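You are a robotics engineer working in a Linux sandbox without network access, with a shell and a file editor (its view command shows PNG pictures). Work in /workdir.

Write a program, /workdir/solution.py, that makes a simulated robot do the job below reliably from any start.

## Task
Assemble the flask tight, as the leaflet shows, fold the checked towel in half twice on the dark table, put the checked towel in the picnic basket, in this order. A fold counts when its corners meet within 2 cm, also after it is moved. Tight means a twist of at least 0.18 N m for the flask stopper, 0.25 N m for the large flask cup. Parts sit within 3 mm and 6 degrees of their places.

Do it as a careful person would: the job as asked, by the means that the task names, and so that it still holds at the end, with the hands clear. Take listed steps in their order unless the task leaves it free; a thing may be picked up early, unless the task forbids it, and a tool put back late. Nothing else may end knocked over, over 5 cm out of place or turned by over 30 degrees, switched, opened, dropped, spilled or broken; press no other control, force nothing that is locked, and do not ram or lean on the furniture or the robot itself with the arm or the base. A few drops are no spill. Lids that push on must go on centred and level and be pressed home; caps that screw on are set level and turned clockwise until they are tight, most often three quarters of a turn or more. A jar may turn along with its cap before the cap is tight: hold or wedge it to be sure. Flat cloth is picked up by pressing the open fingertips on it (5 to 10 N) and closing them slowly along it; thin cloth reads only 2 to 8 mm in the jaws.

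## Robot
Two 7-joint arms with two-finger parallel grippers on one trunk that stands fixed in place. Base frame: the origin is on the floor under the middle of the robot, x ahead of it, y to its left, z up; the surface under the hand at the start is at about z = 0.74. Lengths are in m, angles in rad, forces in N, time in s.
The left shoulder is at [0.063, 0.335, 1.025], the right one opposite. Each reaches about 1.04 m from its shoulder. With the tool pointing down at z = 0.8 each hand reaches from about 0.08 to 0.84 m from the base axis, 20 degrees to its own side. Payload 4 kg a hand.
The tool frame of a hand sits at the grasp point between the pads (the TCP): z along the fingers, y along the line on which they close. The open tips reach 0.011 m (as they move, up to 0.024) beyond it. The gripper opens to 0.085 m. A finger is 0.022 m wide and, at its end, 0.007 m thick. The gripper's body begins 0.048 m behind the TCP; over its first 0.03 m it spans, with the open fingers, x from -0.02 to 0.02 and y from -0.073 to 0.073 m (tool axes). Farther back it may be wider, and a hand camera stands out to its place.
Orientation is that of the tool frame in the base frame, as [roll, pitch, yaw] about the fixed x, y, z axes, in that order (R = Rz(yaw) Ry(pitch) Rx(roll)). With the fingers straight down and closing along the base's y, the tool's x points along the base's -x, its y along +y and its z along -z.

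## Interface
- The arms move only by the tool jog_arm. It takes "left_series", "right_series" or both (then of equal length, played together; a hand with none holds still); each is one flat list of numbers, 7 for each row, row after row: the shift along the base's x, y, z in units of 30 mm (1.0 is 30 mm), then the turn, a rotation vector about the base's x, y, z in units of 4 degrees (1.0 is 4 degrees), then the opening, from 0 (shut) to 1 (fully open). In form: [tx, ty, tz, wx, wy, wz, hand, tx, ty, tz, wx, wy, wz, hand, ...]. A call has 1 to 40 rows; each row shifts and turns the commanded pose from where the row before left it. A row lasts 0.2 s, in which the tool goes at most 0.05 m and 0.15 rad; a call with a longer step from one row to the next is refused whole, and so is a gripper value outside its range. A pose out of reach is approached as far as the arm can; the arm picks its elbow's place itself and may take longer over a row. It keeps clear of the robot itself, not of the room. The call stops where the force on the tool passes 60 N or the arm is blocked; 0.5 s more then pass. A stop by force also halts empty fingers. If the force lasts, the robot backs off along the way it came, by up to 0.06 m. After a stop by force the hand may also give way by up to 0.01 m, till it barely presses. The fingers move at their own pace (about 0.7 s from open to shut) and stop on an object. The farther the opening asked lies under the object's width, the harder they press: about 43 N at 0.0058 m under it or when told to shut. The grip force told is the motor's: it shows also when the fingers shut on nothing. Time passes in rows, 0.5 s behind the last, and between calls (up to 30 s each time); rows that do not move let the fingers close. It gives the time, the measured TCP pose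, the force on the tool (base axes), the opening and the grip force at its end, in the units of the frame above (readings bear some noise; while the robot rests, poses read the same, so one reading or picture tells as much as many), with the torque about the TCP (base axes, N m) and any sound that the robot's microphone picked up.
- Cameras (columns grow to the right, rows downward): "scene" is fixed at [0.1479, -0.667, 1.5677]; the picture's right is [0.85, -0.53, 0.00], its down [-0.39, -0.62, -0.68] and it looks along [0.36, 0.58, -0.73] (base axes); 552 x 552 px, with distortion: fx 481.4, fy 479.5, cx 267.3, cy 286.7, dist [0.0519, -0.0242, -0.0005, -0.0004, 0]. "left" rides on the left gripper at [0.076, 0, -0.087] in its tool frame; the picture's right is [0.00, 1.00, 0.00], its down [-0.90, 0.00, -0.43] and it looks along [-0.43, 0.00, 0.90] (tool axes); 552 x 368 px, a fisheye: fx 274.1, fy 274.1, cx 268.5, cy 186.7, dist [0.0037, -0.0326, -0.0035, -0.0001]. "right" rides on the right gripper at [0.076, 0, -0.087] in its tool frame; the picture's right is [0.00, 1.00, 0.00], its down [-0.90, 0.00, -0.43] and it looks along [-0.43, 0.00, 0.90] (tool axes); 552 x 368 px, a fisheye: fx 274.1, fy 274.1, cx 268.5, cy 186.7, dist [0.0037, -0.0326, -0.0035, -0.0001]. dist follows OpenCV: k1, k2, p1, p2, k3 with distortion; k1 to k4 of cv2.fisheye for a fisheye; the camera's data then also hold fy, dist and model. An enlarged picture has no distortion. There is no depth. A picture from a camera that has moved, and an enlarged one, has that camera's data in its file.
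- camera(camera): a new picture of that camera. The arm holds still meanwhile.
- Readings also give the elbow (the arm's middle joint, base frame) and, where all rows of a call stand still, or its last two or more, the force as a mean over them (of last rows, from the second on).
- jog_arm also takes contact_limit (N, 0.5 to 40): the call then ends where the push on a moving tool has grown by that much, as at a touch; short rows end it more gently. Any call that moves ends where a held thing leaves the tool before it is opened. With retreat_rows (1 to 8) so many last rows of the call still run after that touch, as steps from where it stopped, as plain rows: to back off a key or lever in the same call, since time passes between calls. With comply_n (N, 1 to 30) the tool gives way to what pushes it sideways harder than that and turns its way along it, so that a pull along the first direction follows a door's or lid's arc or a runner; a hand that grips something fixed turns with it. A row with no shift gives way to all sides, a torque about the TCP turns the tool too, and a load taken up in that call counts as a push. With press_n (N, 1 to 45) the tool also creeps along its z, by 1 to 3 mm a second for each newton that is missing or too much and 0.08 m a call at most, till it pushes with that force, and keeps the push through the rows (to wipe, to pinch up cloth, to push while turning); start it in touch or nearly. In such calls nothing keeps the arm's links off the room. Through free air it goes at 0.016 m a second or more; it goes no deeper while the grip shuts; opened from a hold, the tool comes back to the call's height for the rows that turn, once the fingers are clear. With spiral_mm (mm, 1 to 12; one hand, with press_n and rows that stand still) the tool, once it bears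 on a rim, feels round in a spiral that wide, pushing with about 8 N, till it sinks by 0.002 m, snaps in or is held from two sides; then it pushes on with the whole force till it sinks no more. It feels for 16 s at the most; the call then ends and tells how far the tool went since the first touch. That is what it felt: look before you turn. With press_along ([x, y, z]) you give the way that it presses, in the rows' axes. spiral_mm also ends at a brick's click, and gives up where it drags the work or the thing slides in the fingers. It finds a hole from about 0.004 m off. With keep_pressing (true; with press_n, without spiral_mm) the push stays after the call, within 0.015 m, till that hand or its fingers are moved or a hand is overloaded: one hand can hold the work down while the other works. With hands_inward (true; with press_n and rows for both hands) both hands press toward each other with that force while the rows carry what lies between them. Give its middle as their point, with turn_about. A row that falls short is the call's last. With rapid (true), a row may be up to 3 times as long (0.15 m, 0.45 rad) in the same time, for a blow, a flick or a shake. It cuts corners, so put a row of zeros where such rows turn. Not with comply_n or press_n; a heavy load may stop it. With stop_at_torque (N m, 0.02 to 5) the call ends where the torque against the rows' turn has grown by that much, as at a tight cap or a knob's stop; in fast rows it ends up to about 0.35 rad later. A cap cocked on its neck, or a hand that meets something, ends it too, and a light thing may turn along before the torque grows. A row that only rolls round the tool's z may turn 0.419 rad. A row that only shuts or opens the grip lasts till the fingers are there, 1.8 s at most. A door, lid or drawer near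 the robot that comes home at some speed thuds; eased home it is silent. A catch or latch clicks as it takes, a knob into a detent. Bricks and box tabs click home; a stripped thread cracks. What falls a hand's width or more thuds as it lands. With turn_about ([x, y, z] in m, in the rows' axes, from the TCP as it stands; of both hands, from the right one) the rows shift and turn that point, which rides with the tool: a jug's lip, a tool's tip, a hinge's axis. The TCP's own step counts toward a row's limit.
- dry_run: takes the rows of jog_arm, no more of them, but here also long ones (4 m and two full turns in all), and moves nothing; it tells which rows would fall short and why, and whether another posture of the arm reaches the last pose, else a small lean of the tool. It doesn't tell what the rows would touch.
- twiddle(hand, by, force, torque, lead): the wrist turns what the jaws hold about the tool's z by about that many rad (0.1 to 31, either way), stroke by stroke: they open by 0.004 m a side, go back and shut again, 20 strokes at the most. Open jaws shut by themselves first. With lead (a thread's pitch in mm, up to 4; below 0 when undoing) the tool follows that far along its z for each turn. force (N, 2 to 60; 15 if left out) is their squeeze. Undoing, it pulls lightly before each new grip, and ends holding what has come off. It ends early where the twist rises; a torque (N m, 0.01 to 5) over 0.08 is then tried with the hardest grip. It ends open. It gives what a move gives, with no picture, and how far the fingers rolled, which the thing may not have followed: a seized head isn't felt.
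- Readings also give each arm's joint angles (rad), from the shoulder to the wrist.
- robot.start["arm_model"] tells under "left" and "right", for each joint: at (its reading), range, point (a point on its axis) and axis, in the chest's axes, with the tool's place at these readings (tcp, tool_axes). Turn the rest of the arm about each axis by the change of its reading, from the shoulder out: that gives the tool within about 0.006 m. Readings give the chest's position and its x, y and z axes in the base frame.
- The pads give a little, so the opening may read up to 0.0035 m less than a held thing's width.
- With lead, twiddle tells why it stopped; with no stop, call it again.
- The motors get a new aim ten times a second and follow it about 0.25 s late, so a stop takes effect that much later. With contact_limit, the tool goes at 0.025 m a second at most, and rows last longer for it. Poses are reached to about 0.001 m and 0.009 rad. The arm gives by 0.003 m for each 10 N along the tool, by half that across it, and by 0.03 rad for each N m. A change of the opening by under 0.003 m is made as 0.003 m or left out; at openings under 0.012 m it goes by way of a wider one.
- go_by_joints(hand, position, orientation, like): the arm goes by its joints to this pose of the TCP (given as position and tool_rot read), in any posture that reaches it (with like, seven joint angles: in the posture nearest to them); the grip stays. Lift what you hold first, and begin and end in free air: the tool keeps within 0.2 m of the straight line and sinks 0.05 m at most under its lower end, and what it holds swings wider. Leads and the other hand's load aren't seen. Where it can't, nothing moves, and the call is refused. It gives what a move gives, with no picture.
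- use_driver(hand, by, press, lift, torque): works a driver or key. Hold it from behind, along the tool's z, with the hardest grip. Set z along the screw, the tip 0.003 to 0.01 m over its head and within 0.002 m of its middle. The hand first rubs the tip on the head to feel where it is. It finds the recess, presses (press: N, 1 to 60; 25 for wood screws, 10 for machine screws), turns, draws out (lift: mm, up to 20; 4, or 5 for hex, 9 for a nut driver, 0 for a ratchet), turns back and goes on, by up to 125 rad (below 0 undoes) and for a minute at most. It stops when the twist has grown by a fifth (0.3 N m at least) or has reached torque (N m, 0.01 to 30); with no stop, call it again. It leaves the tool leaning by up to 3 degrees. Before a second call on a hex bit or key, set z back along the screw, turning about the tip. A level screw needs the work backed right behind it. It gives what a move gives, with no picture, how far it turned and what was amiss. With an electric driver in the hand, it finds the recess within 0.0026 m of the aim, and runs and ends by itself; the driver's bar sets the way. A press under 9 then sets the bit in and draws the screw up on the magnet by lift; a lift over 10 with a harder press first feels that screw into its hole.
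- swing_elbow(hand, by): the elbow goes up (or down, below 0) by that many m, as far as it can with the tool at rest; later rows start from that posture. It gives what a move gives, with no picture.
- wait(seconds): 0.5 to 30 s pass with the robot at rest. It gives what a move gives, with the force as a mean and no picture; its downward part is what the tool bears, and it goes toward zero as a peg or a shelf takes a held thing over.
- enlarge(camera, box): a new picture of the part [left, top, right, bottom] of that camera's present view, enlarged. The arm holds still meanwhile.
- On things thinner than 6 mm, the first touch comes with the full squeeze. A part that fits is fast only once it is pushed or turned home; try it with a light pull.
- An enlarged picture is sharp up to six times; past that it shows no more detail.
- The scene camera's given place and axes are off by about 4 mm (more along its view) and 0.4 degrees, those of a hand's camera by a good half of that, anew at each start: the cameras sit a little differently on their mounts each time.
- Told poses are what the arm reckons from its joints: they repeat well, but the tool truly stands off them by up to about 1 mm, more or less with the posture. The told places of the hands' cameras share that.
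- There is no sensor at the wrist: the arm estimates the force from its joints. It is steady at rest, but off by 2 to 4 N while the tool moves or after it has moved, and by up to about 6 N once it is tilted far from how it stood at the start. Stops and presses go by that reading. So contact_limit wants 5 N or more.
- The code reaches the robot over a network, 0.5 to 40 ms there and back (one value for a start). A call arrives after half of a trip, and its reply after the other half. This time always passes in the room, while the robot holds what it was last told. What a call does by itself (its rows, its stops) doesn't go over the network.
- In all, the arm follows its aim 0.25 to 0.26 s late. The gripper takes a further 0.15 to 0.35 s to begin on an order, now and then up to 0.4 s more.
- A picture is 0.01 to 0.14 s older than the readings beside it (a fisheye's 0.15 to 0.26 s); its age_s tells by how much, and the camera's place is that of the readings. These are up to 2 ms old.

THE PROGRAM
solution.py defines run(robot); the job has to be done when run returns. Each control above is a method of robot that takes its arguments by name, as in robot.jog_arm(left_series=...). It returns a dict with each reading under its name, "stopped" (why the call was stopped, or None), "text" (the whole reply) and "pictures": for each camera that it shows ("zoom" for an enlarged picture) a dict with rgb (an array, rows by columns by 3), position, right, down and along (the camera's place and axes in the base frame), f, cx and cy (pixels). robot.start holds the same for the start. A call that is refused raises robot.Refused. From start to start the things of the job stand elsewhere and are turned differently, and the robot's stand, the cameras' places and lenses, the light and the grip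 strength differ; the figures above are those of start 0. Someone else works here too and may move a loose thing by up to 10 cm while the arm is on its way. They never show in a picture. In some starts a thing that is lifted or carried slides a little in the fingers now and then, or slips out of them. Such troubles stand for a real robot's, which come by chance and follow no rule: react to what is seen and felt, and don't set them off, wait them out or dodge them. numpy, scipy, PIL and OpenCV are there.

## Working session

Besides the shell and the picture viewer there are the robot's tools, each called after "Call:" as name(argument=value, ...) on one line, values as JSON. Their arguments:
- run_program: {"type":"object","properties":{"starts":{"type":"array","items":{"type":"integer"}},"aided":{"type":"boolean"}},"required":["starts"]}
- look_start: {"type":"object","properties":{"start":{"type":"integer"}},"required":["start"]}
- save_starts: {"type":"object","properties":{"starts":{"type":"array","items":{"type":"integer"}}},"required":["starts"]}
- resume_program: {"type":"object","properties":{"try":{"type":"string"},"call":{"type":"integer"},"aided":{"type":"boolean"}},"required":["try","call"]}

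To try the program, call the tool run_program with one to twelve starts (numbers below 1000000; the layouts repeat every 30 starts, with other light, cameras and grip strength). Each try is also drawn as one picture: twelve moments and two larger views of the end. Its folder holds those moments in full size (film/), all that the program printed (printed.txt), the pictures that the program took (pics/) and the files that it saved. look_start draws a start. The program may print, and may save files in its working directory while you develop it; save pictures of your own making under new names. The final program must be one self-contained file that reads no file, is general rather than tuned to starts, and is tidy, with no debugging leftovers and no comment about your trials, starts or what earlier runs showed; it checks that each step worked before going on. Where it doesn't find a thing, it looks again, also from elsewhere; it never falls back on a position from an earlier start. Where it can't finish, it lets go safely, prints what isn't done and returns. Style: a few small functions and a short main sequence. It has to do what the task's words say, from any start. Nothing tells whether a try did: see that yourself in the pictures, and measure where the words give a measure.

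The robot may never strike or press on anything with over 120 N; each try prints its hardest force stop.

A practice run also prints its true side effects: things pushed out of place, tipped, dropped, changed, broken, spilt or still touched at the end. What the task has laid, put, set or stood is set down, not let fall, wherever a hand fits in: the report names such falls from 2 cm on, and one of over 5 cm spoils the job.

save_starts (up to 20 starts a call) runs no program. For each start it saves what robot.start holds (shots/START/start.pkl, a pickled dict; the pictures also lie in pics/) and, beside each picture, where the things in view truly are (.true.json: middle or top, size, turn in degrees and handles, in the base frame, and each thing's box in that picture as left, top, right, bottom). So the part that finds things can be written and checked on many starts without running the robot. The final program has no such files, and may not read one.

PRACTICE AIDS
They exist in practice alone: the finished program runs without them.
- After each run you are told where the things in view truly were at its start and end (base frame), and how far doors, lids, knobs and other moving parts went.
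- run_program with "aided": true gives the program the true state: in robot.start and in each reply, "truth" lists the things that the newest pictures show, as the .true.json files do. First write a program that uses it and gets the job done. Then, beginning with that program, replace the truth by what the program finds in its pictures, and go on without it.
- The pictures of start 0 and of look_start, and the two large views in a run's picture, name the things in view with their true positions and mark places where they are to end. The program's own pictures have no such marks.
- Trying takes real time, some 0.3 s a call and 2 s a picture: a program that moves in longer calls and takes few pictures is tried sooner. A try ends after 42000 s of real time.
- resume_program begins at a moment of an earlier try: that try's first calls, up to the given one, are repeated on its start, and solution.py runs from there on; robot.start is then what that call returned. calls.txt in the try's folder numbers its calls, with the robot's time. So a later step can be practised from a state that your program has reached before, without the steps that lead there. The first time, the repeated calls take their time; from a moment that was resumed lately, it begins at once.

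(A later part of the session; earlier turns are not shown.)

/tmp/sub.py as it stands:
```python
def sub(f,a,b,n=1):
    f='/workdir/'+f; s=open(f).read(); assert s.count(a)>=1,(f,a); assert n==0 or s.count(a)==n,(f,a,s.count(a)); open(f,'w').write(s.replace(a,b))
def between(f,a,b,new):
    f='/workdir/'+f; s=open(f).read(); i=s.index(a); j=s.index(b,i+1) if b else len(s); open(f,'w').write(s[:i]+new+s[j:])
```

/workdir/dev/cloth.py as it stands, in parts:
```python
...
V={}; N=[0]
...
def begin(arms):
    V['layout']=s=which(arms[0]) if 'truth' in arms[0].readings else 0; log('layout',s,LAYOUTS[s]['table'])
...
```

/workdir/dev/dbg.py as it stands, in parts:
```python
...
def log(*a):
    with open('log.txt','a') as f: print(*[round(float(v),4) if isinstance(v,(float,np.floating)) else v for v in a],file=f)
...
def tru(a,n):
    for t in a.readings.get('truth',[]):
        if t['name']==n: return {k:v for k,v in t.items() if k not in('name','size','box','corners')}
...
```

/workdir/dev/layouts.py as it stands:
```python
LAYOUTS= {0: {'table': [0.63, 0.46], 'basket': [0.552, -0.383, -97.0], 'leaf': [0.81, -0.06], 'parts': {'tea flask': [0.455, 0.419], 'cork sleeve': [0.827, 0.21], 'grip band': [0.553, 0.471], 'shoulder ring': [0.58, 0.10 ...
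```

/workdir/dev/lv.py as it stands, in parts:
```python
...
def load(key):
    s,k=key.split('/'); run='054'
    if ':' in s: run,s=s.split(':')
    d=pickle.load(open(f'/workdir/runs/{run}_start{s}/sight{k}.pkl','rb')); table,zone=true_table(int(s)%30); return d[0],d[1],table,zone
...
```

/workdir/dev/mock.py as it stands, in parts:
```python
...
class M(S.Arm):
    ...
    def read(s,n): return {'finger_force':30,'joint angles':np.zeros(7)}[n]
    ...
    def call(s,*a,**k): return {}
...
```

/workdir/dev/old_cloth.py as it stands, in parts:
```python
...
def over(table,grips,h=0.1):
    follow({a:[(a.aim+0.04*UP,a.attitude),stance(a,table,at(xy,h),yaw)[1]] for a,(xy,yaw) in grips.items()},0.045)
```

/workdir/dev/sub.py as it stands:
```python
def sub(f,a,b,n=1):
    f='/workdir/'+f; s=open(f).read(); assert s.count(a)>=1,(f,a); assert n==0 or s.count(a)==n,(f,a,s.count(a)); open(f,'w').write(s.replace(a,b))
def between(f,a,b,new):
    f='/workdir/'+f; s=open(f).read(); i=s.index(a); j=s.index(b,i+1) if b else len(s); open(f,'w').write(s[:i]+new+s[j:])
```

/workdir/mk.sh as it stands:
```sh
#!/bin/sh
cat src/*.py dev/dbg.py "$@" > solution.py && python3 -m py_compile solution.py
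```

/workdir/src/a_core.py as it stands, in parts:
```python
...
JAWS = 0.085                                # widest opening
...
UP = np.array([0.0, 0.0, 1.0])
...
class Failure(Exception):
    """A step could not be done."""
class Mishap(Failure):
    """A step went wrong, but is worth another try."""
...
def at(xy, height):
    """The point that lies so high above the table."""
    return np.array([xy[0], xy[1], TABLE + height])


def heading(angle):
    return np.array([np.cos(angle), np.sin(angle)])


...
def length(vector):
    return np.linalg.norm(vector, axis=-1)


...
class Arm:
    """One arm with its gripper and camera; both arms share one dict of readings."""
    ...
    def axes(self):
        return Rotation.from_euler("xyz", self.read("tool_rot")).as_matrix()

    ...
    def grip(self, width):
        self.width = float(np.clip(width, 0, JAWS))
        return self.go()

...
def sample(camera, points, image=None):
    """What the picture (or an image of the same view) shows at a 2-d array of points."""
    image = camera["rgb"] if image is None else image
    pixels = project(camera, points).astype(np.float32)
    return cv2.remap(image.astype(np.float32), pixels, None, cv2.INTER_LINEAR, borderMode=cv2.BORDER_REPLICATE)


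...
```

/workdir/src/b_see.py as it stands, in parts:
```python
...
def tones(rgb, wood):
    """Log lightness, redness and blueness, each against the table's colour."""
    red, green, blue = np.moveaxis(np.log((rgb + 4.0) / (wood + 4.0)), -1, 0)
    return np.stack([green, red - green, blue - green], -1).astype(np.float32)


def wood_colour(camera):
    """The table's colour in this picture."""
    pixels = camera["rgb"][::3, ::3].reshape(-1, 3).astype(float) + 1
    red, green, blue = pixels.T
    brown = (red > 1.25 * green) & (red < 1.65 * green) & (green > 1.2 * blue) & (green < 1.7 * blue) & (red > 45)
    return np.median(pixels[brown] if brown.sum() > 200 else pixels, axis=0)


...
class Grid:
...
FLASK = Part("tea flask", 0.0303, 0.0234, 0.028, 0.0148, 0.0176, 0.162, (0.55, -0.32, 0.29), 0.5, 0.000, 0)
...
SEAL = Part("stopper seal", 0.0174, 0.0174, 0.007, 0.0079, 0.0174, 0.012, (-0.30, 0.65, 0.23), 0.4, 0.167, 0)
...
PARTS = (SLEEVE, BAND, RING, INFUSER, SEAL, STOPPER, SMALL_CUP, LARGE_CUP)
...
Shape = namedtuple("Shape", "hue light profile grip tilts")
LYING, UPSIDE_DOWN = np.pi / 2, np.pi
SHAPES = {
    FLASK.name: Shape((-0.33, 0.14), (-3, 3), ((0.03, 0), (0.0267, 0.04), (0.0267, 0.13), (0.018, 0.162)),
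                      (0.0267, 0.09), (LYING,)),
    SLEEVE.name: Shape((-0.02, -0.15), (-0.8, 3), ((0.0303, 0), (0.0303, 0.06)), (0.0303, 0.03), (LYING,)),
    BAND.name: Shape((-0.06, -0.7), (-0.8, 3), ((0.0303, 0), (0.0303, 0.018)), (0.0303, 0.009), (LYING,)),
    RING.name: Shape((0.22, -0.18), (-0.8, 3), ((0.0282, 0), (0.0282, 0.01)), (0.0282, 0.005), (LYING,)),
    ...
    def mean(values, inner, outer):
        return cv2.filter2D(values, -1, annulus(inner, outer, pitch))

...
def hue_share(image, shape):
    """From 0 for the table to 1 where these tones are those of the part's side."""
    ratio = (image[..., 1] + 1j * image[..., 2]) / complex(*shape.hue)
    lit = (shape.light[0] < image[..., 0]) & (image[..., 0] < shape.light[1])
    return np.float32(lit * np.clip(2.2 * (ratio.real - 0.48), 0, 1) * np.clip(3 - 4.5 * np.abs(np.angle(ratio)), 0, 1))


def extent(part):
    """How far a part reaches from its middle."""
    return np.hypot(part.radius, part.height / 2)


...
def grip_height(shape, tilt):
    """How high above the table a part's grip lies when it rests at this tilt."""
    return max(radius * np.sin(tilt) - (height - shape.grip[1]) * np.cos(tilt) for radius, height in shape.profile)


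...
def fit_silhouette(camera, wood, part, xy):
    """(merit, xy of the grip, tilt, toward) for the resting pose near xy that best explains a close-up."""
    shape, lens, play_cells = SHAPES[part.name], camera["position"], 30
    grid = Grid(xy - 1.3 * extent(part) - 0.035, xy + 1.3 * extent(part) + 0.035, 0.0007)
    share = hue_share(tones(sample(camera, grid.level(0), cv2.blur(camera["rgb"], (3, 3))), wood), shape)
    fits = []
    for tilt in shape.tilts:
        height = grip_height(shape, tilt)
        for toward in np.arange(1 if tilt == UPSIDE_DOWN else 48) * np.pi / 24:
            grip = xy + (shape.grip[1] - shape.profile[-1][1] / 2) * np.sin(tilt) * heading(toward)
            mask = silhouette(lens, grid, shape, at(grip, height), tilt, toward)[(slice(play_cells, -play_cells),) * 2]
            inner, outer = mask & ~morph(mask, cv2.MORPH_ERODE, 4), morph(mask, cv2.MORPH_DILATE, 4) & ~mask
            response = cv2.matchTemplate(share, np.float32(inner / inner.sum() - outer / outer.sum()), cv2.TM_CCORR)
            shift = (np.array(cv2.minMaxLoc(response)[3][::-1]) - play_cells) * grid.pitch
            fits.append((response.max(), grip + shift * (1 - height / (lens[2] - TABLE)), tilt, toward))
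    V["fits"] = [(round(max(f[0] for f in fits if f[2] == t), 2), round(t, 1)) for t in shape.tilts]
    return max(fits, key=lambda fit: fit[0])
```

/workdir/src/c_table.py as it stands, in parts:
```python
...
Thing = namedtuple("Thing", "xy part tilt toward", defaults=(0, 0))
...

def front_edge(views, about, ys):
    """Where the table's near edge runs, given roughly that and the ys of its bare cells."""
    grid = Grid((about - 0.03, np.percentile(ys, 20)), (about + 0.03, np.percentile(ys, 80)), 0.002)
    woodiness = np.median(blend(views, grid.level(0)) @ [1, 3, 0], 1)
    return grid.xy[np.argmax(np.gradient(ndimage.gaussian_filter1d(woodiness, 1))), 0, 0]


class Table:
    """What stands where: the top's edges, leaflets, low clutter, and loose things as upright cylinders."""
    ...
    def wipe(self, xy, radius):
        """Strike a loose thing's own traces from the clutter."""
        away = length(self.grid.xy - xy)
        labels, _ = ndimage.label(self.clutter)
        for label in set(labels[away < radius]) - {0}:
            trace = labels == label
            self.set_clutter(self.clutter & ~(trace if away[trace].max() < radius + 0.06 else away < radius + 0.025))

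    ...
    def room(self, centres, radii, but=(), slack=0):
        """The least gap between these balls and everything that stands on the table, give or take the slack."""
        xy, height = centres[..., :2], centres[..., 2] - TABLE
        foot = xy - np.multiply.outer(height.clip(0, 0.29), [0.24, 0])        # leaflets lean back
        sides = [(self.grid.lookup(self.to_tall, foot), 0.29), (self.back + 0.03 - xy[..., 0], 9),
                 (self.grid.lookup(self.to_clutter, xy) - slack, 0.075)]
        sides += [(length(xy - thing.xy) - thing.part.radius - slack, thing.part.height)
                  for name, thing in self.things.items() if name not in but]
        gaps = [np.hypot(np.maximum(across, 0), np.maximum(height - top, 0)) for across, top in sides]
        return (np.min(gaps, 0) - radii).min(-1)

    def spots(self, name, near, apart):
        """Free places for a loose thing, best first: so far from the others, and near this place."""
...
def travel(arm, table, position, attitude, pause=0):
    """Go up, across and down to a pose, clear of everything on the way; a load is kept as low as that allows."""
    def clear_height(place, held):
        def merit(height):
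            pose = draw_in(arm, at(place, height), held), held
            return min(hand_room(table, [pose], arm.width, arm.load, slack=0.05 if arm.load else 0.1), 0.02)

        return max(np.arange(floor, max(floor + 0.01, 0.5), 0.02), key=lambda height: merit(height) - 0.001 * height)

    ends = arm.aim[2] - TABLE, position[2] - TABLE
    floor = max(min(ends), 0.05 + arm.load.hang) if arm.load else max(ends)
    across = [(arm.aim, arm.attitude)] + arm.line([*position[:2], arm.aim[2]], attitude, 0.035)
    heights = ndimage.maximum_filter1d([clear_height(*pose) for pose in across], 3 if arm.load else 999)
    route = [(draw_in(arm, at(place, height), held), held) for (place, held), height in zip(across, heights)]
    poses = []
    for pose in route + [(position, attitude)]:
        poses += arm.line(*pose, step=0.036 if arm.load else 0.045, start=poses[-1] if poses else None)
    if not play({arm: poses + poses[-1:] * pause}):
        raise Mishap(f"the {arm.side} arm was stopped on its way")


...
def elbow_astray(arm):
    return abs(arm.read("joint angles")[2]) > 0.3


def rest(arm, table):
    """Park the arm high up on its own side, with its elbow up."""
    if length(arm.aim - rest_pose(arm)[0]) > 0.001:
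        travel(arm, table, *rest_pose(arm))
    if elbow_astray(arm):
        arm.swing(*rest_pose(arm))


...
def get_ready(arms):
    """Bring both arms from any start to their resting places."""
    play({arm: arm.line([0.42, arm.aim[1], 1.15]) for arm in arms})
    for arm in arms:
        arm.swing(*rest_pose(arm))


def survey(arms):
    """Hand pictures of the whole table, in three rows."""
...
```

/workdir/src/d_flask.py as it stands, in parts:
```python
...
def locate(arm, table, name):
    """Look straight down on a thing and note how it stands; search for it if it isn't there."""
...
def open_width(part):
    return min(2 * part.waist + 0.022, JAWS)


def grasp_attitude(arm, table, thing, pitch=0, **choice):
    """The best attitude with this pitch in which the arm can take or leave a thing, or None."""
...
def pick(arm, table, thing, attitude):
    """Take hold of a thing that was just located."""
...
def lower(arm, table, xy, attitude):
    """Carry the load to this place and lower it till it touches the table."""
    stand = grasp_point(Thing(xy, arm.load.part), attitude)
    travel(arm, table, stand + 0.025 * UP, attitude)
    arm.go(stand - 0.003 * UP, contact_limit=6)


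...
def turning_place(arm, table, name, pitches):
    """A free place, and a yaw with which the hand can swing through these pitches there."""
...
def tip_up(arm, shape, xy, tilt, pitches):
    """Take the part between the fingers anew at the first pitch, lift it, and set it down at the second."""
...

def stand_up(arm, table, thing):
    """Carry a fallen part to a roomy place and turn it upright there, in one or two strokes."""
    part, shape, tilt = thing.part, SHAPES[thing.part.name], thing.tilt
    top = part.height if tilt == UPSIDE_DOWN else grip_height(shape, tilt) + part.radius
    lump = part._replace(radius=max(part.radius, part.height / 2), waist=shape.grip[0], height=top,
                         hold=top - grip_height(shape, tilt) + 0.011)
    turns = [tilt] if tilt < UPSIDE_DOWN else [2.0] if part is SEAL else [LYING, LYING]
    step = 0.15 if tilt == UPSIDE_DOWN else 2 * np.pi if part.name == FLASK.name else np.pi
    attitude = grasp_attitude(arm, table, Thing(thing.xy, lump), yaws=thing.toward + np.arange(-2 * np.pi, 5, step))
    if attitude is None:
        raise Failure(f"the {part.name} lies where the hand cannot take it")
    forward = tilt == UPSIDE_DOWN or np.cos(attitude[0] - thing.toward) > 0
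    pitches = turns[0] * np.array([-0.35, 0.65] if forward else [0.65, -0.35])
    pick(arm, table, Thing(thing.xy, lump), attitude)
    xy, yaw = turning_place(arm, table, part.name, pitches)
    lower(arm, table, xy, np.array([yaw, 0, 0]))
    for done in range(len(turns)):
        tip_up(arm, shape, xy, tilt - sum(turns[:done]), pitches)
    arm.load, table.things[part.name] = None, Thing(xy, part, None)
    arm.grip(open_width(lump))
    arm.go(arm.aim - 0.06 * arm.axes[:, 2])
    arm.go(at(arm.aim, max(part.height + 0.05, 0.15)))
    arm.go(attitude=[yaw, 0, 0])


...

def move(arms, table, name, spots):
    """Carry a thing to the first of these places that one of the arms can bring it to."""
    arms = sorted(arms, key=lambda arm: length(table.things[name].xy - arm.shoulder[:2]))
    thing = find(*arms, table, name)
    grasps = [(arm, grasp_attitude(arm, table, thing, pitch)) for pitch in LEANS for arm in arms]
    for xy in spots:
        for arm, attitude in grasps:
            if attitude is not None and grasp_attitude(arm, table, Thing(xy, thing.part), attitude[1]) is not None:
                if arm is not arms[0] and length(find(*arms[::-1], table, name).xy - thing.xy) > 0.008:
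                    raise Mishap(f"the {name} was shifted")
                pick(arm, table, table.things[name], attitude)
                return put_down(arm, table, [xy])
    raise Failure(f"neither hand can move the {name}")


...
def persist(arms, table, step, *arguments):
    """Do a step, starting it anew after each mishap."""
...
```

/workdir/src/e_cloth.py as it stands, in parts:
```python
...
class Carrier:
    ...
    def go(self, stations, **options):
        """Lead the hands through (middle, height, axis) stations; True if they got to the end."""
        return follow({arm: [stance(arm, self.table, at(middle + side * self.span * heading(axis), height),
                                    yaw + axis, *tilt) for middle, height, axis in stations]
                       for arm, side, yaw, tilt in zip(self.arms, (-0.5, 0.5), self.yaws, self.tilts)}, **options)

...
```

```bash
cd /workdir && cat dev/mock.py | head -80; head -c 1500 dev/layouts.py; echo; cat dev/cloth.py
```

```text
# kinematic mock: runs folds and pack on every layout and reports rows that my arm model cannot reach
import sys,numpy as np,types
sys.path.insert(0,'/workdir'); import solution as S
from scipy.spatial.transform import Rotation
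for n in ('log','show','st','rel','peek','peek_scene','gaps','mark','keep','record'): setattr(S,n,lambda *a,**k:None)
PROB=[]
class M(S.Arm):
    def __init__(s,side,pair):
        s.side=side; s.winding=-1 if side=='left' else 1; s.shoulder=np.array([0.06,-0.33*s.winding,1.025]); s.width=S.JAWS; s.load=None; s.pair=pair; pair.append(s)
        s.aim,s.attitude=S.rest_pose(s); s.attitude=np.array(s.attitude,float)
    position=property(lambda s:s.aim); axes=property(lambda s:S.tool_axes(s.attitude)); opening=property(lambda s:max(s.width,0.0041))
    def read(s,n): return {'finger_force':30,'joint angles':np.zeros(7)}[n]
    def resync(s): pass
    def picture(s): return None
    def call(s,*a,**k): return {}
def play(paths,**o):
    import traceback; where=[f.name for f in traceback.extract_stack()][1:-1]; where='>'.join(w for w in where if w not in('follow','go','carry','<module>','lift'))
    n=max(map(len,paths.values())); worst={}
    for k in range(n):
        for a,p in paths.items():
            a.aim,a.attitude=p[min(k,len(p)-1)]
            span=S.length(a.aim-0.31*S.tool_axes(a.attitude)[:,2]-a.shoulder); j=a.posture(a.aim,a.attitude)
            if j is None: worst[a.side+' reach']=max(worst.get(a.side+' reach',0),round(max(0.245-span,span-0.735),3)); worst[a.side+' span']=round(span,2)
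            elif not a.reaches(a.aim,a.attitude,0): worst[a.side+' joint']=np.round(j[5:],1).tolist()
        if all(a.posture(a.aim,a.attitude) is not None for a in a.pair):
            g=S.arms_gap({b:(b.aim,b.attitude) for b in a.pair})
            if g<0.09: worst['gap']=min(worst.get('gap',9),round(g,3))
    if worst: PROB.append((where,worst))
    return True
S.play=play
class Rect(S.Outline):
    def __init__(s,centre,size,table,zone):
        s.grid=g=S.Grid(centre-0.3,centre+0.3,0.002); s.mask=np.all(np.abs(g.xy-centre)<np.array(size)/2,-1)
        s.depth=(S.ndimage.distance_transform_edt(s.mask)-S.ndimage.distance_transform_edt(~s.mask))*0.002
        s.centre,s.ahead,s.left,s.size=centre,np.array([1.,0]),np.array([0,1.]),np.array(size); s.area=s.size.prod(); s.folded=False
        x=g.xy[...,0]; s.handy=(x>table.front+0.03)&(x<zone.far-0.05)
S.drift=lambda b,a,w,xy,most:np.array([-most,0]); S.wood_colour=lambda v:0; S.find_basket=lambda v:None
def one(s,dy=0):
    t,z=S.true_table(s); z=S.Zone(z.far,z.y+dy); pair=[]; arms=M('left',pair),M('right',pair); PROB.clear()
    try:
        S.look_down(arms,t,z); o=Rect(np.array([z.far-0.035-0.14,z.y]),(0.29,0.43),t,z)
        p=S.hem_poses(arms,t,o,o.corner(-1,1)[0],o.corner(-1,-1)[0])
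        if p is None: PROB.append(('near hem',None))
        else:
            S.approach(p); S.follow({a:[q] for a,q in p.items()}); S.pinch(p); c=S.Carrier(arms,t); c.span=0.4; c.carry([(c.middle,0.2,S.ABREAST),(np.array([t.front+0.13,z.y]),0.38,S.ABREAST)]); c.lay(z.y,S.SHORT,z.far-0.035); S.release(arms); S.look_down(arms,t,z)
        for side in (1,-1):
            if S.end_poses(arms,t,o,side) is None: PROB.append(('end %d'%side,None))
        S.fold_lengthwise(arms,t,z,o); m=np.mean([S.tips_of(a)[:2] for a in arms],0); S.look_down(arms,t,z)
        S.fold_across(arms,t,z,Rect(m-[0.066,0],(0.1565,0.43),t,z)); m=np.mean([S.tips_of(a)[:2] for a in arms],0); S.look_down(arms,t,z)
        S.see_basket=lambda arms,t:(S.rest(arms[0],t),S.look_down(arms[1:],t,S.Zone(0,t.basket[0][1])),(Rect(m,(0.217,0.1565),t,z),1))[2]
        S.pack(arms,t,Rect(m-[0.095,0],(0.217,0.1565),t,z),0.02); S.rest_both(arms,t)
    except S.Failure as f:
        import traceback; PROB.append(('FAIL',str(f),[x.name for x in traceback.extract_tb(f.__traceback__)][1:]))
    if PROB: print(s,'front %.2f far %.2f y %.2f'%(t.front,z.far,z.y),*PROB,sep='\n     ' if len(PROB)>1 else ' ')
for a in sys.argv[1:] or range(30): one(*[f(v) for f,v in zip((int,float),str(a).split(':'))])
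LAYOUTS= {0: {'table': [0.63, 0.46], 'basket': [0.552, -0.383, -97.0], 'leaf': [0.81, -0.06], 'parts': {'tea flask': [0.455, 0.419], 'cork sleeve': [0.827, 0.21], 'grip band': [0.553, 0.471], 'shoulder ring': [0.58, 0.103], 'leaf infuser': [0.772, 0.399], 'stopper seal': [0.671, 0.438], 'small flask cup': [0.574, 0.295], 'flask stopper': [0.437, 0.157], 'large flask cup': [0.476, 0.258]}}, 1: {'table': [0.53, 0.16], 'basket': [0.5, -0.69, -90.0], 'leaf': [0.714, -0.353], 'parts': {'tea flask': [0.44, 0.211], 'cork sleeve': [0.559, 0.097], 'grip band': [0.665, 0.183], 'shoulder ring': [0.39, 0.114], 'leaf infuser': [0.386, -0.065], 'stopper seal': [0.5, -0.141], 'small flask cup': [0.373, -0.194], 'flask stopper': [0.64, -0.054], 'large flask cup': [0.544, -0.048]}}, 2: {'table': [0.58, 0.41], 'basket': [0.512, -0.433, -93.0], 'leaf': [0.757, -0.14], 'parts': {'tea flask': [0.514, 0.281], 'cork sleeve': [0.651, 0.192], 'grip band': [0.392, 0.292], 'shoulder ring': [0.513, 0.378], 'leaf infuser': [0.707, 0.432], 'stopper seal': [0.559, 0.093], 'small flask cup': [0.542, 0.171], 'flask stopper': [0.611, 0.275], 'large flask cup': [0.635, 0.383]}}, 3: {'table': [0.53, 0.46], 'basket': [0.468, -0.342, -86.0], 'leaf': [0.714, -0.074], 'parts': {'tea flask': [0.535, 0.273], 'cork sleeve': [0.649, 0.305], 'grip band': [0.628, 0.193], 'shoulder ring': [0.503, 0.511], 'leaf infuser': [0.59, 0.445], 'stopper seal': [0.469, 0.398], 'small flask cup': [0.37, 0.303], 'flask stopper': [0.52

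import time as _t, pickle
T0=_t.time()
def tw(a,tag=''):
    t=tru(a,'checked towel')
    if t is None: log(tag,'no truth'); return None
    c=np.array(t['own_corners']); log(tag,'t',a.readings['clock'],'real',round(_t.time()-T0),str(np.round((c-[0,0,TABLE])*1000).astype(int).tolist()).replace(' ',''),'open',t['lies_open'],{k:v for k,v in t.items() if k not in('centre','own_corners','lies_open','top_z')} or ''); return c
def scene(a,tag=''):
    a.call('camera',camera='scene'); return tw(a,tag)
def arms_of(robot):
    R=dict(robot.start); return Arm(robot,'left',R),Arm(robot,'right',R)
def which(a):
    a.call('camera',camera='scene'); b=tru(a,'picnic basket')['top']
    return min(LAYOUTS,key=lambda s:length(np.array(LAYOUTS[s]['basket'][:2])-b[:2]))
def true_table(s):
    Y=LAYOUTS[s]; cx,cy=Y['table']; t=Table.__new__(Table); t.grid=g=Grid((0.1,-1.1),(1.05,0.95),0.005); x,y=np.moveaxis(g.xy,-1,0)
    t.front,t.back=cx-0.26,cx+0.25; t.top=(abs(x-cx)<0.26)&(abs(y-cy)<1); t.parts={p.name:p for p in (FLASK,*PARTS)}
    t.tall=(x>Y['leaf'][0]-0.0725)&(abs(y-Y['leaf'][1])<0.21)|(x>cx+0.08)&(y>cy+0.2)
    b=Y['basket']; t.clutter=t.tall|(y>cy+0.11)
    t.to_tall,t.to_clutter=t.distances(t.tall),t.distances(t.clutter); t.things={}; t.walls=t.tall&False; t.set_basket((np.array(b[:2]),np.radians(b[2]+90)))
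    depth=Y['leaf'][0]-0.0725-t.front
    zone=Zone(t.front+min(depth,0.367),float(np.clip(0,b[1]+0.125+0.26,cy+0.11-0.3)))
    return t,zone
def prelude(arms):
    """set the loose parts down along the back of the table, by their true places"""
    s=which(arms[0]); Y=LAYOUTS[s]; cx,cy=Y['table']; table,zone=true_table(s); log('layout',s,Y['table'],zone)
    play({a:a.line([0.42,a.aim[1],1.15]) for a in arms})
    for a in arms: a.swing(*rest_pose(a))
    byname={p.name:p for p in (FLASK,*PARTS)}; gone=set()
    def update():
        for n,p in byname.items():
            t=tru(arms[0],n)
            if t and n not in gone: table.things[n]=Thing(np.array(t['centre'][:2]),p)
    for n,xy in Y['parts'].items(): table.things[n]=Thing(np.array(xy),byname[n])
    arms[0].call('camera',camera='scene'); update()
    global locate
    def locate(arm,table,name):
        arm.picture(); update(); return table.things[name]
    inside=lambda xy:(xy[...,0]<table.front+0.38)&(xy[...,1]<zone.y+0.4)
    for k in range(14):
        todo=[n for n,t in table.things.items() if inside(t.xy)]
        if not todo: break
        n=min(todo,key=lambda n:-table.things[n].xy[1]-0.3*(n==FLASK.name))
        xy=table.grid.xy[::2,::2].reshape(-1,2); xy=xy[~inside(xy)&(table.grid.lookup(table.to_clutter,xy)>0.03)&(xy[:,0]<table.back-0.03)&(xy[:,0]>table.front+0.03)&(table.apart(xy,[n])>0.068)]
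        xy=xy[np.argsort(-xy[:,0]-0.3*xy[:,1])]
        try: move(arms,table,n,xy)
        except Failure as f:
            log('prelude',f)
            for a in arms:
                if a.load: a.go(at([table.front-0.06,a.aim[1]],0.2),(0,0,0)); let_go(a)
            if not isinstance(f,Mishap): table.things.pop(n,None); gone.add(n)
            else: arms[0].picture(); update()
    for a in arms: rest(a,table)
    log('prelude done',arms[0].readings['clock'],round(_t.time()-T0),{n:t.xy for n,t in table.things.items()})
    return s,table,zone
PK=[]
def keep(v,tag,c=None):
    im=np.ascontiguousarray(v['rgb'][...,::-1]); s=300/max(im.shape[:2]); im=cv2.resize(im,None,fx=s,fy=s,interpolation=cv2.INTER_AREA); o=np.zeros((300,300,3),np.uint8); o[:im.shape[0],:im.shape[1]]=im
    if c is not None:
        for k,q in enumerate(project(v,c)*s):
            if np.all(np.abs(q)<1000): cv2.circle(o,(int(q[0]),int(q[1])),4,(255,0,0),1); cv2.putText(o,str(k),(int(q[0])+5,int(q[1])),0,0.45,(255,0,0),1)
    cv2.putText(o,tag,(3,14),0,0.5,(0,255,0),1); PK.append(o)
    t=PK+[o*0]*(-len(PK)%4); cv2.imwrite('peek.png',np.vstack([np.hstack(t[i:i+4]) for i in range(0,len(t),4)]))
def corners(a):
    t=tru(a,'checked towel'); return None if t is None else np.array(t['own_corners'])
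def peek(a,tag,p=None,r=0.045):
    v=a.close_up(tips_of(a) if p is None else p,r); keep(v,tag+' '+a.side[0],corners(a))
def peek_scene(a,tag,p,r=0.3):
    cam=a.call('camera',camera='scene')['pictures']['scene']; c=corners(a); q=project(cam,p); w=r*cam['f']/length(p-cam['position'])
    v=a.call('enlarge',camera='scene',box=[int(x) for x in np.clip([q[0]-w,q[1]-w,q[0]+w,q[1]+w],0,552)])['pictures']['zoom']; keep(v,tag,c)

V={}; N=[0]
def rel(arms,tag): return scene(list(arms)[0],'   '+tag)
def st(arms,tag): log('   ',tag,*[f"{a.side[0]} {1000*a.opening:.1f}/{float(a.read('finger_force')):.0f}" for a in arms])
def draw(views,o,c=None):
    g=o.grid; P=g.level(0.003); im=np.where((g.xy[...,1]>o.centre[1])[...,None],sample(views[0],P),sample(views[1],P))[...,::-1].astype(np.uint8)
    im[o.mask&~morph(o.mask,cv2.MORPH_ERODE,1)]=(0,255,0); im=im[::-1,::-1].copy(); px=lambda p:tuple(int(v) for v in (np.array(g.shape)-1-(p[:2]-g.low)/g.pitch)[::-1])
    for p in o.vertices: cv2.circle(im,px(p),2,(0,0,255),-1)
    for k,p in enumerate([] if c is None else c): cv2.circle(im,px(p),3,(255,0,0),1); cv2.putText(im,str(k),(px(p)[0]+5,px(p)[1]),0,0.4,(255,0,0),1)
    m=int(np.clip(px(o.centre)[0],150,im.shape[1]-150)); V['grid']=g,m; return im[20:240,m-150:m+150].copy()
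def record(arms,views,table,zone,o):
    c=corners(arms[-1]); tw(arms[-1],'SIGHT %d size %s area %.3f miss %s'%(N[0],np.round(o.size*1000),o.area/LONG/SHORT,[round(1000*o.corner(e,b)[1]) for e in (-1,1) for b in (1,-1)]))
    pickle.dump((views,c,V.get('layout'),tuple(zone)),open('sight%d.pkl'%N[0],'wb')); cv2.imwrite('sight%d.png'%N[0],draw(views,o,c)); N[0]+=1
def mark(points):
    f='sight%d.png'%(N[0]-1); im=cv2.imread(f); g,m=V['grid']
    for p in points:
        q=(np.array(g.shape)-1-(p[:2]-g.low)/g.pitch)[::-1]-[m-150,20]; cv2.drawMarker(im,(int(q[0]),int(q[1])),(255,0,255),cv2.MARKER_TILTED_CROSS,8,2)
    cv2.imwrite(f,im)
def resumed(robot):
    arms=arms_of(robot); s=which(arms[0]); table,zone=true_table(s); V['layout']=s; return arms,s,table,zone
def gaps(a):
    c=scene(a,'RESULT'); d=c[:,None]-c; log('   max gap xy %.0f xyz %.0f'%(1000*length(d[...,:2]).max(),1000*length(d).max()),'pairs',[round(1000*length(c[i]-c[j])) for i,j in((0,3),(1,2),(0,1),(3,2))])

def begin(arms):
    V['layout']=s=which(arms[0]) if 'truth' in arms[0].readings else 0; log('layout',s,LAYOUTS[s]['table'])
def miss(arm,name,xy,first=False):
    if first: return np.round(1000*(xy[:2]-LAYOUTS[V['layout']]['parts'][name])).astype(int)
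    t=tru(arm,name); return None if t is None else (np.round(1000*(xy[:2]-t['centre'][:2]),1),t.get('tilt'))
```

```bash
cd /workdir && python3 - <<'E'
import glob,re
for d in sorted(glob.glob('runs/075_start*'))+sorted(glob.glob('runs/058_start*')):
    L=open(d+'/log.txt').read().split('\n'); out=[]; last=''
    for l in L:
        if l.startswith('parked') or 'SIGHT' in l: break
        m=re.match(r'measure (.*?) 0\.\d+ .*true \(array\(\[\s*([-\d.]+)\s*,\s*([-\d.]+)',l)
        if m and (abs(float(m[2]))>12 or abs(float(m[3]))>12):
            if last!=m[1]: out.append('%s(%.0f,%.0f)'%(m[1],float(m[2]),float(m[3])))
            last=m[1]
        if l.startswith('MISHAP'): out.append('['+l[7:]+']')
    print(d[5:],out[:7])
E
grep -B3 -A3 "missed" runs/075_start82/log.txt | cut -c1-200
```

```text
075_start60 []
075_start61 ['[the left arm was stopped on its way]', 'tea flask(-53,-11)']
075_start65 []
075_start69 ['tea flask(-98,-244)', '[the fingers missed the leaf infuser]']
075_start70 []
075_start72 []
075_start77 ['[the fingers missed the cork sleeve]', 'cork sleeve(-10,127)', '[the shoulder ring slid in the fingers]', '[the flask stopper slid in the fingers]']
075_start79 ['[the fingers missed the grip band]', 'grip band(-21,6)', '[the grip band got out of reach]', '[the left arm was stopped on its way]']
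075_start81 []
075_start82 ['[the fingers missed the grip band]', 'grip band(-245,180)']
075_start87 []
075_start89 ['[the left arm was stopped on its way]', 'tea flask(-4,24)']
058_start0 ['[the fingers missed the grip band]', 'grip band(-80,256)', '[the shoulder ring did not go on]']
058_start1 []
058_start11 ['[the left arm was stopped on its way]', '[the left arm was stopped on its way]', '[the left arm was stopped on its way]']
058_start13 ['[the cork sleeve did not go on]']
058_start14 ['[the leaf infuser did not go on]']
058_start20 ['[the cork sleeve slid in the fingers]', 'cork sleeve(-94,123)', '[the fingers missed the grip band]', 'grip band(22,14)', '[the left arm was stopped on its way]']
058_start21 []
058_start23 []
058_start25 []
058_start29 ['[the shoulder ring did not go on]', '[the left arm was stopped on its way]', 'small flask cup(-18,51)']
058_start7 []
058_start9 ['[the flask stopper did not go on]']
  picked grip band l t 146.2 [0.8426 0.135  0.7654] [-0.    0.35  0.  ] F [-0.2, 0.6, -1.0] T [-0.03, 0.05, 0.14] op 0.0611 33.3
measure grip band 0.018 [ 0.0003 -0.0014] c 1.271 u 0.3528 r 0 true (array([-0.7, -1.4]), 0)
  picked grip band l t 178.2 [0.6858 0.354  0.7659] [-1.35  0.    0.  ] F [0.5, -1.3, -1.8] T [0.4, 0.16, 0.04] op 0.0 27.3
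MISHAP the fingers missed the grip band
  mishap l t 178.2 [0.6858 0.354  0.7659] [-1.35  0.    0.  ] F [0.5, -1.3, -1.8] T [0.4, 0.16, 0.04] op 0.0 27.3
  mishap r t 178.2 [ 0.4201 -0.4786  1.1201] [0.  0.1 0. ] F [1.9, 0.2, 0.8] T [-0.05, 0.4, 0.16] op 0.0853 0.0
examine grip band 0.2034 [0.5276 0.4983] 1.5708 1.9635 [(np.float32(0.2), 1.6)] {'centre': [0.769, 0.301, 0.749], 'yaw': -132.0, 'tilt': 0, 'foot_top_z': [0.74, 0.758]}
```

```bash
cd /workdir && python3 - <<'E'
exec(open('/workdir/dev/sub.py').read())
sub('src/b_see.py','''    FLASK.name: Shape((-0.33, 0.14), (-3, 3), ((0.03, 0), (0.0267, 0.04), (0.0267, 0.13), (0.018, 0.162)),
                      (0.0267, 0.09), (LYING,)),''','''    FLASK.name: Shape((-0.6, 0.06), (-3, 3), ((0.0303, 0), (0.0303, 0.03), (0.0267, 0.03), (0.0267, 0.13)),
                      (0.0267, 0.085), (LYING,)),''')
sub('src/c_table.py','''        sides += [(length(xy - thing.xy) - thing.part.radius - slack, thing.part.height)
                  for name, thing in self.things.items() if name not in but]
''','''        for part, middle, axis in (thing_axis(thing) for name, thing in self.things.items() if name not in but):
            along = np.clip((xy - middle) @ axis, -part.height / 2, part.height / 2)
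            sides.append((length(xy - middle - np.multiply.outer(along, axis)) - part.radius - slack,
                          max(part.height * (1 - length(axis)), 2 * part.radius * length(axis))))
''')
sub('src/c_table.py','''def front_edge(''','''def thing_axis(thing):
    """A thing's part, its place, and its axis as seen from above."""
    return thing.part, thing.xy, np.sin(thing.tilt or 0) * heading(thing.toward)


def front_edge(''')
sub('src/c_table.py','slack=0.05 if arm.load else 0.1','slack=0.025 if arm.load else 0.1')
sub('src/c_table.py','0.05 + arm.load.hang','0.025 + arm.load.hang')
between('src/d_flask.py','def stand_up(','def move(','''def lying_grasp(arm, table, thing):
    """A fallen part as a lump that is taken from above, and the attitude for that or None."""
    part, height = thing.part, grip_height(SHAPES[thing.part.name], thing.tilt)
    top = part.height if thing.tilt == UPSIDE_DOWN else height + part.radius
    lump = Thing(thing.xy, part._replace(radius=max(part.radius, part.height / 2), waist=SHAPES[part.name].grip[0],
                                         height=top, hold=top - height + 0.011))
    yaws = thing.toward + np.arange(-3 * np.pi, 5, 0.15 if thing.tilt == UPSIDE_DOWN else np.pi)
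    return lump, grasp_attitude(arm, table, lump, yaws=yaws)


def stand_up(arm, table, thing):
    """Carry a fallen part to a roomy place and turn it upright there, in one or two strokes."""
    part, tilt, (lump, attitude) = thing.part, thing.tilt, lying_grasp(arm, table, thing)
    turns = [tilt] if tilt < UPSIDE_DOWN else [2.0] if part is SEAL else [LYING, LYING]
    forward = tilt == UPSIDE_DOWN or np.cos(attitude[0] - thing.toward) > 0
    turn_round = part.name == FLASK.name and not forward        # its neck would be in the palm's way
    pitches = turns[0] * np.array([-0.35, 0.65] if forward or turn_round else [0.65, -0.35])
    pick(arm, table, lump, attitude)
    xy, yaws = turning_place(arm, table, part.name, pitches, (np.pi * turn_round, 0))
    lower(arm, table, xy, np.array([yaws[0], 0, 0]))
    if turn_round:
        arm.grip(JAWS)
        for rise, yaw in ((0.07, yaws[0]), (0, yaws[1]), (-0.065, yaws[1])):
            arm.go(arm.aim + rise * UP, [yaw, 0, 0])
    for done in range(len(turns)):
        tip_up(arm, SHAPES[part.name], xy, tilt - sum(turns[:done]), pitches)
    arm.load, table.things[part.name] = None, Thing(xy, part, None)
    arm.grip(open_width(lump.part))
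    arm.go(arm.aim - 0.06 * arm.axes[:, 2])
    arm.go(at(arm.aim, max(part.height + 0.05, 0.15)))
    arm.go(attitude=[yaws[1], 0, 0])


def pick_up_fallen(arms, table, thing):
    """Stand a fallen part up with the nearer arm that can take it; if neither can, move its nearest neighbour away."""
    for arm, other in sorted((arms, arms[::-1]), key=lambda pair: length(thing.xy - pair[0].shoulder[:2])):
        if lying_grasp(arm, table, thing)[1] is not None:
            rest(other, table)
            return stand_up(arm, table, thing)
    standing = {name: length(other.xy - thing.xy) for name, other in table.things.items() if other.tilt == 0}
    if min(standing.values(), default=1) > 0.14:
        raise Failure(f"the {thing.part.name} lies where no hand can take it")
    name = min(standing, key=standing.get)
    move(arms, table, name, table.spots(name, table.things[name].xy, 0.15))


def find(arm, other, table, name):
    """Locate a thing with this arm, and get it upright if it has fallen over."""
    for _ in range(7):
        rest(other, table)
        if elbow_astray(arm) and not arm.load:
            rest(arm, table)
        thing = locate(arm, table, name)
        if thing.tilt == 0:
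            return thing
        if arm.load:
            raise Mishap(f"the {name} has fallen over")
        pick_up_fallen((arm, other), table, thing)
    raise Failure(f"the {name} would not stand")


''')
E
grep -n "def turning_place" -A10 src/d_flask.py; grep -n "held thing\|stopped" runs/075_start61/calls.txt runs/075_start89/calls.txt | head; sed -n 60,70p runs/075_start61/calls.txt | cut -c1-150
```

```text
142:def turning_place(arm, table, name, pitches):
143-    """A free place, and a yaw with which the hand can swing through these pitches there."""
144-    for xy in table.spots(name, arm.aim[:2], 0.14)[::3]:
145-        for yaw in bearing(xy - arm.shoulder[:2]) + np.array([1.6, -1.6, 1.9, -1.9, 1.3, -1.3, 2.2, -2.2, 1, -1]):
146-            poses = [(at(xy, height), np.array([yaw, pitch, 0]))
147-                     for pitch in np.linspace(min(pitches), max(pitches), 5) for height in (0.025, 0.2)]
148-            if (all(arm.reaches(*pose) and arm.posture(*pose)[5] > 0.3 and abs(arm.posture(*pose)[6]) < 2.6 for pose in poses)
149-                    and hand_room(table, poses, JAWS) > 0.005):
150-                return xy, yaw
151-    raise Failure(f"there is no room to turn the {name} upright")
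152-
60 89.4 s jog_arm
61 89.4 s camera
62 91.5 s jog_arm
63 91.5 s camera
64 93.7 s jog_arm
65 93.7 s camera
66 97.4 s jog_arm
67 97.4 s enlarge
68 97.6 s enlarge
69 101.3 s jog_arm
70 101.3 s enlarge
```

```bash
cd /workdir && python3 - <<'E'
exec(open('/workdir/dev/sub.py').read())
between('src/d_flask.py','def lying_grasp(','def pick_up_fallen(','''def lying_grasp(arm, table, thing):
    """A fallen part as a lump that is taken from above, and the attitude for that (camera toward its top at best) or None."""
    part, height = thing.part, grip_height(SHAPES[thing.part.name], thing.tilt)
    top = part.height if thing.tilt == UPSIDE_DOWN else height + part.radius
    lump = Thing(thing.xy, part._replace(radius=max(part.radius, part.height / 2), waist=SHAPES[part.name].grip[0],
                                         height=top, hold=top - height + 0.011))
    attitudes = (grasp_attitude(arm, table, lump, yaws=thing.toward + np.arange(-2 * np.pi, 5, step))
                 for step in ([0.15] if thing.tilt == UPSIDE_DOWN else [2 * np.pi, np.pi]))
    return lump, next((attitude for attitude in attitudes if attitude is not None), None)


def stand_up(arm, table, thing):
    """Carry a fallen part to a roomy place and turn it upright there, in one or two strokes.
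    A flask that is held with its neck away from the camera is only laid there, to be taken the other way round."""
    part, tilt, (lump, attitude) = thing.part, thing.tilt, lying_grasp(arm, table, thing)
    turns = [tilt] if tilt < UPSIDE_DOWN else [2.0] if part is SEAL else [LYING, LYING]
    forward = tilt == UPSIDE_DOWN or np.cos(attitude[0] - thing.toward) > 0
    pitches = turns[0] * np.array([-0.35, 0.65] if forward else [0.65, -0.35])
    pick(arm, table, lump, attitude)
    xy, yaw = turning_place(arm, table, part.name, pitches)
    lower(arm, table, xy, np.array([yaw, 0, 0]))
    for done in range(len(turns) if forward or part.name != FLASK.name else 0):
        tip_up(arm, SHAPES[part.name], xy, tilt - sum(turns[:done]), pitches)
    arm.load, table.things[part.name] = None, Thing(xy, part, None)
    arm.grip(open_width(lump.part))
    arm.go(arm.aim - 0.06 * arm.axes[:, 2])
    arm.go(at(arm.aim, max(part.height + 0.05, 0.15)))
    arm.go(attitude=[yaw, 0, 0])


''')
E
cat > dev/x31.py <<'E'

def run(robot):
    """resume after the flask fell: survey, then set_up with recovery"""
    readings = dict(robot.start); arms = Arm(robot,'left',readings), Arm(robot,'right',readings); begin(arms)
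    for a in arms: a.grip(JAWS)
    get_ready(arms)
    views = survey(arms); table = Table(views)
    arms[0].call('camera',camera='scene')
    for part in (FLASK,*PARTS):
        t = tru(arms[0],part.name); log(part.name,t)
        xy = np.array(t['centre'][:2]) if t else np.array(LAYOUTS[V['layout']]['parts'][part.name])
        table.things[part.name] = Thing(xy+(0.04 if t and t['tilt']>10 else 0),part,None if t and t['tilt']>10 else 0); table.wipe(xy,part.radius+0.06*(part is FLASK))
    try:
        persist(arms,table,set_up,0.1); log('set up',arms[0].readings['clock'],tru(arms[0],FLASK.name))
        for part in PARTS:
            if table.things[part.name].tilt!=0: log('found',persist(arms,table,lambda a,t:find(*a,t,part.name)).xy,tru(arms[0],part.name))
    except Failure as f: log('FAILED',f)
E
./mk.sh dev/layouts.py dev/cloth.py dev/x31.py; grep -n " 78.9\| 7[89]\.[0-9] s" runs/075_start61/calls.txt;  grep -n " 93\.[0-9] s" runs/075_start89/calls.txt
python3 - <<'E'
import sys,json,numpy as np; sys.path.insert(0,'/workdir'); import solution as S
from PIL import Image
for f,xy in (('075_start61/pics/080_zoom',(0.33,0.2)),('075_start61/pics/087_zoom',(0.35,0.2)),('075_start89/pics/080_zoom',(0.505,0.09))):
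    c=json.load(open('runs/'+f+'.json')); c={k:np.array(v) if isinstance(v,list) else v for k,v in c.items()}; c['rgb']=np.array(Image.open('runs/'+f+'.png'))[...,:3]
    print(S.fit_silhouette(c,S.wood_colour(c),S.FLASK,np.array(xy)))
E
```

```text
55:55 78.9 s jog_arm
56:56 93.4 s jog_arm
(np.float32(0.43072677), array([0.3249, 0.1993]), 1.5707963267948966, np.float64(3.272492347489368))
(np.float32(0.45444924), array([0.3219, 0.1993]), 1.5707963267948966, np.float64(3.272492347489368))
(np.float32(0.29315132), array([0.5063, 0.0899]), 1.5707963267948966, np.float64(4.974188368183839))
```

```bash
cd /workdir && python3 - <<'E'
import sys,json,pickle,numpy as np; sys.path.insert(0,'/workdir'); import solution as S
from PIL import Image
ims=[]
for f,xy,tw in (('075_start61/pics/080_zoom',(0.325,0.2),3.27),('075_start61/pics/087_zoom',(0.325,0.2),3.27),('075_start89/pics/080_zoom',(0.505,0.09),4.97)):
    c=json.load(open('runs/'+f+'.json')); c={k:np.array(v) if isinstance(v,list) else v for k,v in c.items()}; c['rgb']=np.array(Image.open('runs/'+f+'.png'))[...,:3]
    views=pickle.load(open('runs/'+f.split('/')[0]+'/survey.pkl','rb')); wood=np.median([S.wood_colour(v) for v in views[::2]],0)
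    P=np.array([[S.at(np.array(xy)+a*S.heading(tw)+b*S.heading(tw+np.pi/2),0.027+np.sqrt(max(0.0267**2-b*b,0))) for a in np.linspace(-0.04,0.03,10)] for b in np.linspace(-0.024,0.024,9)])
    t=S.tones(S.sample(c,P),wood).mean(1); print(np.round(t.T,2))
    print(S.fit_silhouette(c,wood,S.FLASK,np.array(xy)))
    ims.append(np.uint8(255*S.hue_share(S.tones(c['rgb'].astype(np.float32),wood),S.SHAPES[S.FLASK.name])))
Image.fromarray(np.hstack(ims)).save('/tmp/m.png')
E
```

```text
[[-0.3  -0.16  0.13  0.01  0.27  0.08 -0.03 -0.12 -0.19]
 [-0.66 -0.7  -0.52 -0.63 -0.48 -0.6  -0.68 -0.71 -0.48]
 [-0.04  0.01  0.11  0.07  0.14  0.08  0.04  0.01 -0.04]]
(np.float32(0.4188092), array([0.3243, 0.1993]), 1.5707963267948966, np.float64(3.272492347489368))
[[-0.34 -0.22 -0.01 -0.03  0.26  0.06 -0.04 -0.17 -0.25]
 [-0.64 -0.73 -0.58 -0.63 -0.46 -0.57 -0.65 -0.71 -0.54]
 [-0.03  0.    0.08  0.06  0.15  0.1   0.06  0.01 -0.03]]
(np.float32(0.45945397), array([0.3243, 0.1993]), 1.5707963267948966, np.float64(3.272492347489368))
[[-0.   -0.2  -0.11 -0.05  0.22 -0.05 -0.13 -0.26 -0.45]
 [-0.26 -0.72 -0.71 -0.63 -0.47 -0.65 -0.7  -0.71 -0.68]
 [ 0.08 -0.03  0.    0.05  0.13  0.03  0.01 -0.01 -0.06]]
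(np.float32(0.28824914), array([0.5063, 0.0899]), 1.5707963267948966, np.float64(4.974188368183839))
```

View /tmp/m.png

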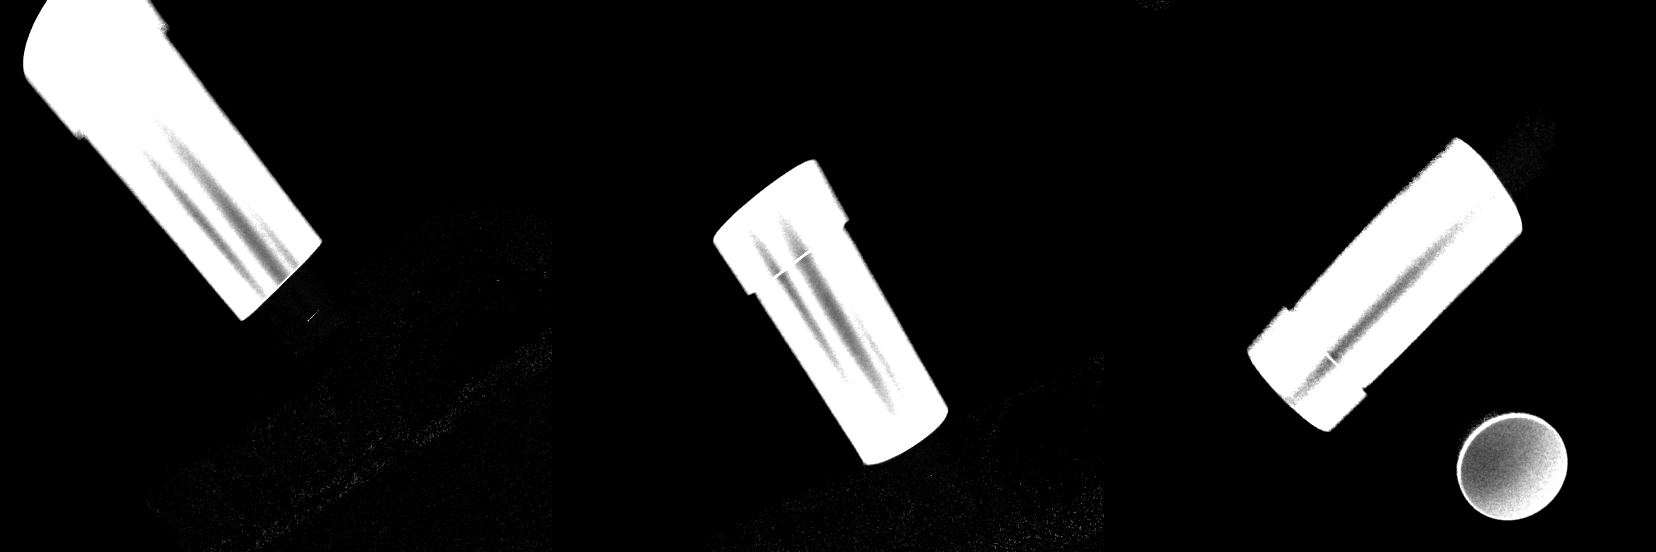

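```bash
cd /workdir && python3 - <<'E'
exec(open('/workdir/dev/sub.py').read())
sub('src/b_see.py','np.arange(1 if tilt == UPSIDE_DOWN else 48) * np.pi / 24:','[0] if tilt == UPSIDE_DOWN else np.arange(0, 2 * np.pi, 0.0025 / extent(part)):')
E
./mk.sh dev/layouts.py dev/cloth.py dev/x31.py; python3 - <<'E'
import sys,json,pickle,time,numpy as np; sys.path.insert(0,'/workdir'); import solution as S
from PIL import Image
D=[]
for f,xy,tw in (('075_start61/pics/080_zoom',(0.325,0.2),3.27),('075_start61/pics/087_zoom',(0.325,0.2),3.27),('075_start89/pics/080_zoom',(0.505,0.09),4.97)):
    c=json.load(open('runs/'+f+'.json')); c={k:np.array(v) if isinstance(v,list) else v for k,v in c.items()}; c['rgb']=np.array(Image.open('runs/'+f+'.png'))[...,:3]
    views=pickle.load(open('runs/'+f.split('/')[0]+'/survey.pkl','rb')); wood=np.median([S.wood_colour(v) for v in views[::2]],0); D.append((c,wood,np.array(xy)))
for R,r,h in ((0.0303,0.0267,0.13),(0.0303,0.027,0.133),(0.031,0.0275,0.13),(0.0303,0.0267,0.127)):
    S.SHAPES[S.FLASK.name]=S.SHAPES[S.FLASK.name]._replace(profile=((R,0),(R,0.03),(r,0.03),(r,h))); t=time.time()
    print(R,r,h,[ (round(float(m),2),np.round(p,4).tolist(),round(float(w),2)) for m,p,_,w in (S.fit_silhouette(c,wood,S.FLASK,xy) for c,wood,xy in D)],round(time.time()-t))
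E
```

```text
0.0303 0.0267 0.13 [(0.43, [0.3243, 0.1994], 3.27), (0.47, [0.3243, 0.1994], 3.27), (0.29, [0.5092, 0.0904], 5.06)] 3
0.0303 0.027 0.133 [(0.35, [0.3239, 0.199], 3.27), (0.42, [0.3245, 0.199], 3.27), (0.27, [0.5059, 0.0913], 4.97)] 3
0.031 0.0275 0.13 [(0.38, [0.3243, 0.1988], 3.27), (0.42, [0.3243, 0.1981], 3.27), (0.24, [0.5106, 0.0901], 5.03)] 3
0.0303 0.0267 0.127 [(0.45, [0.3228, 0.1999], 3.27), (0.48, [0.3229, 0.2012], 3.3), (0.3, [0.5097, 0.089], 5.06)] 3
```

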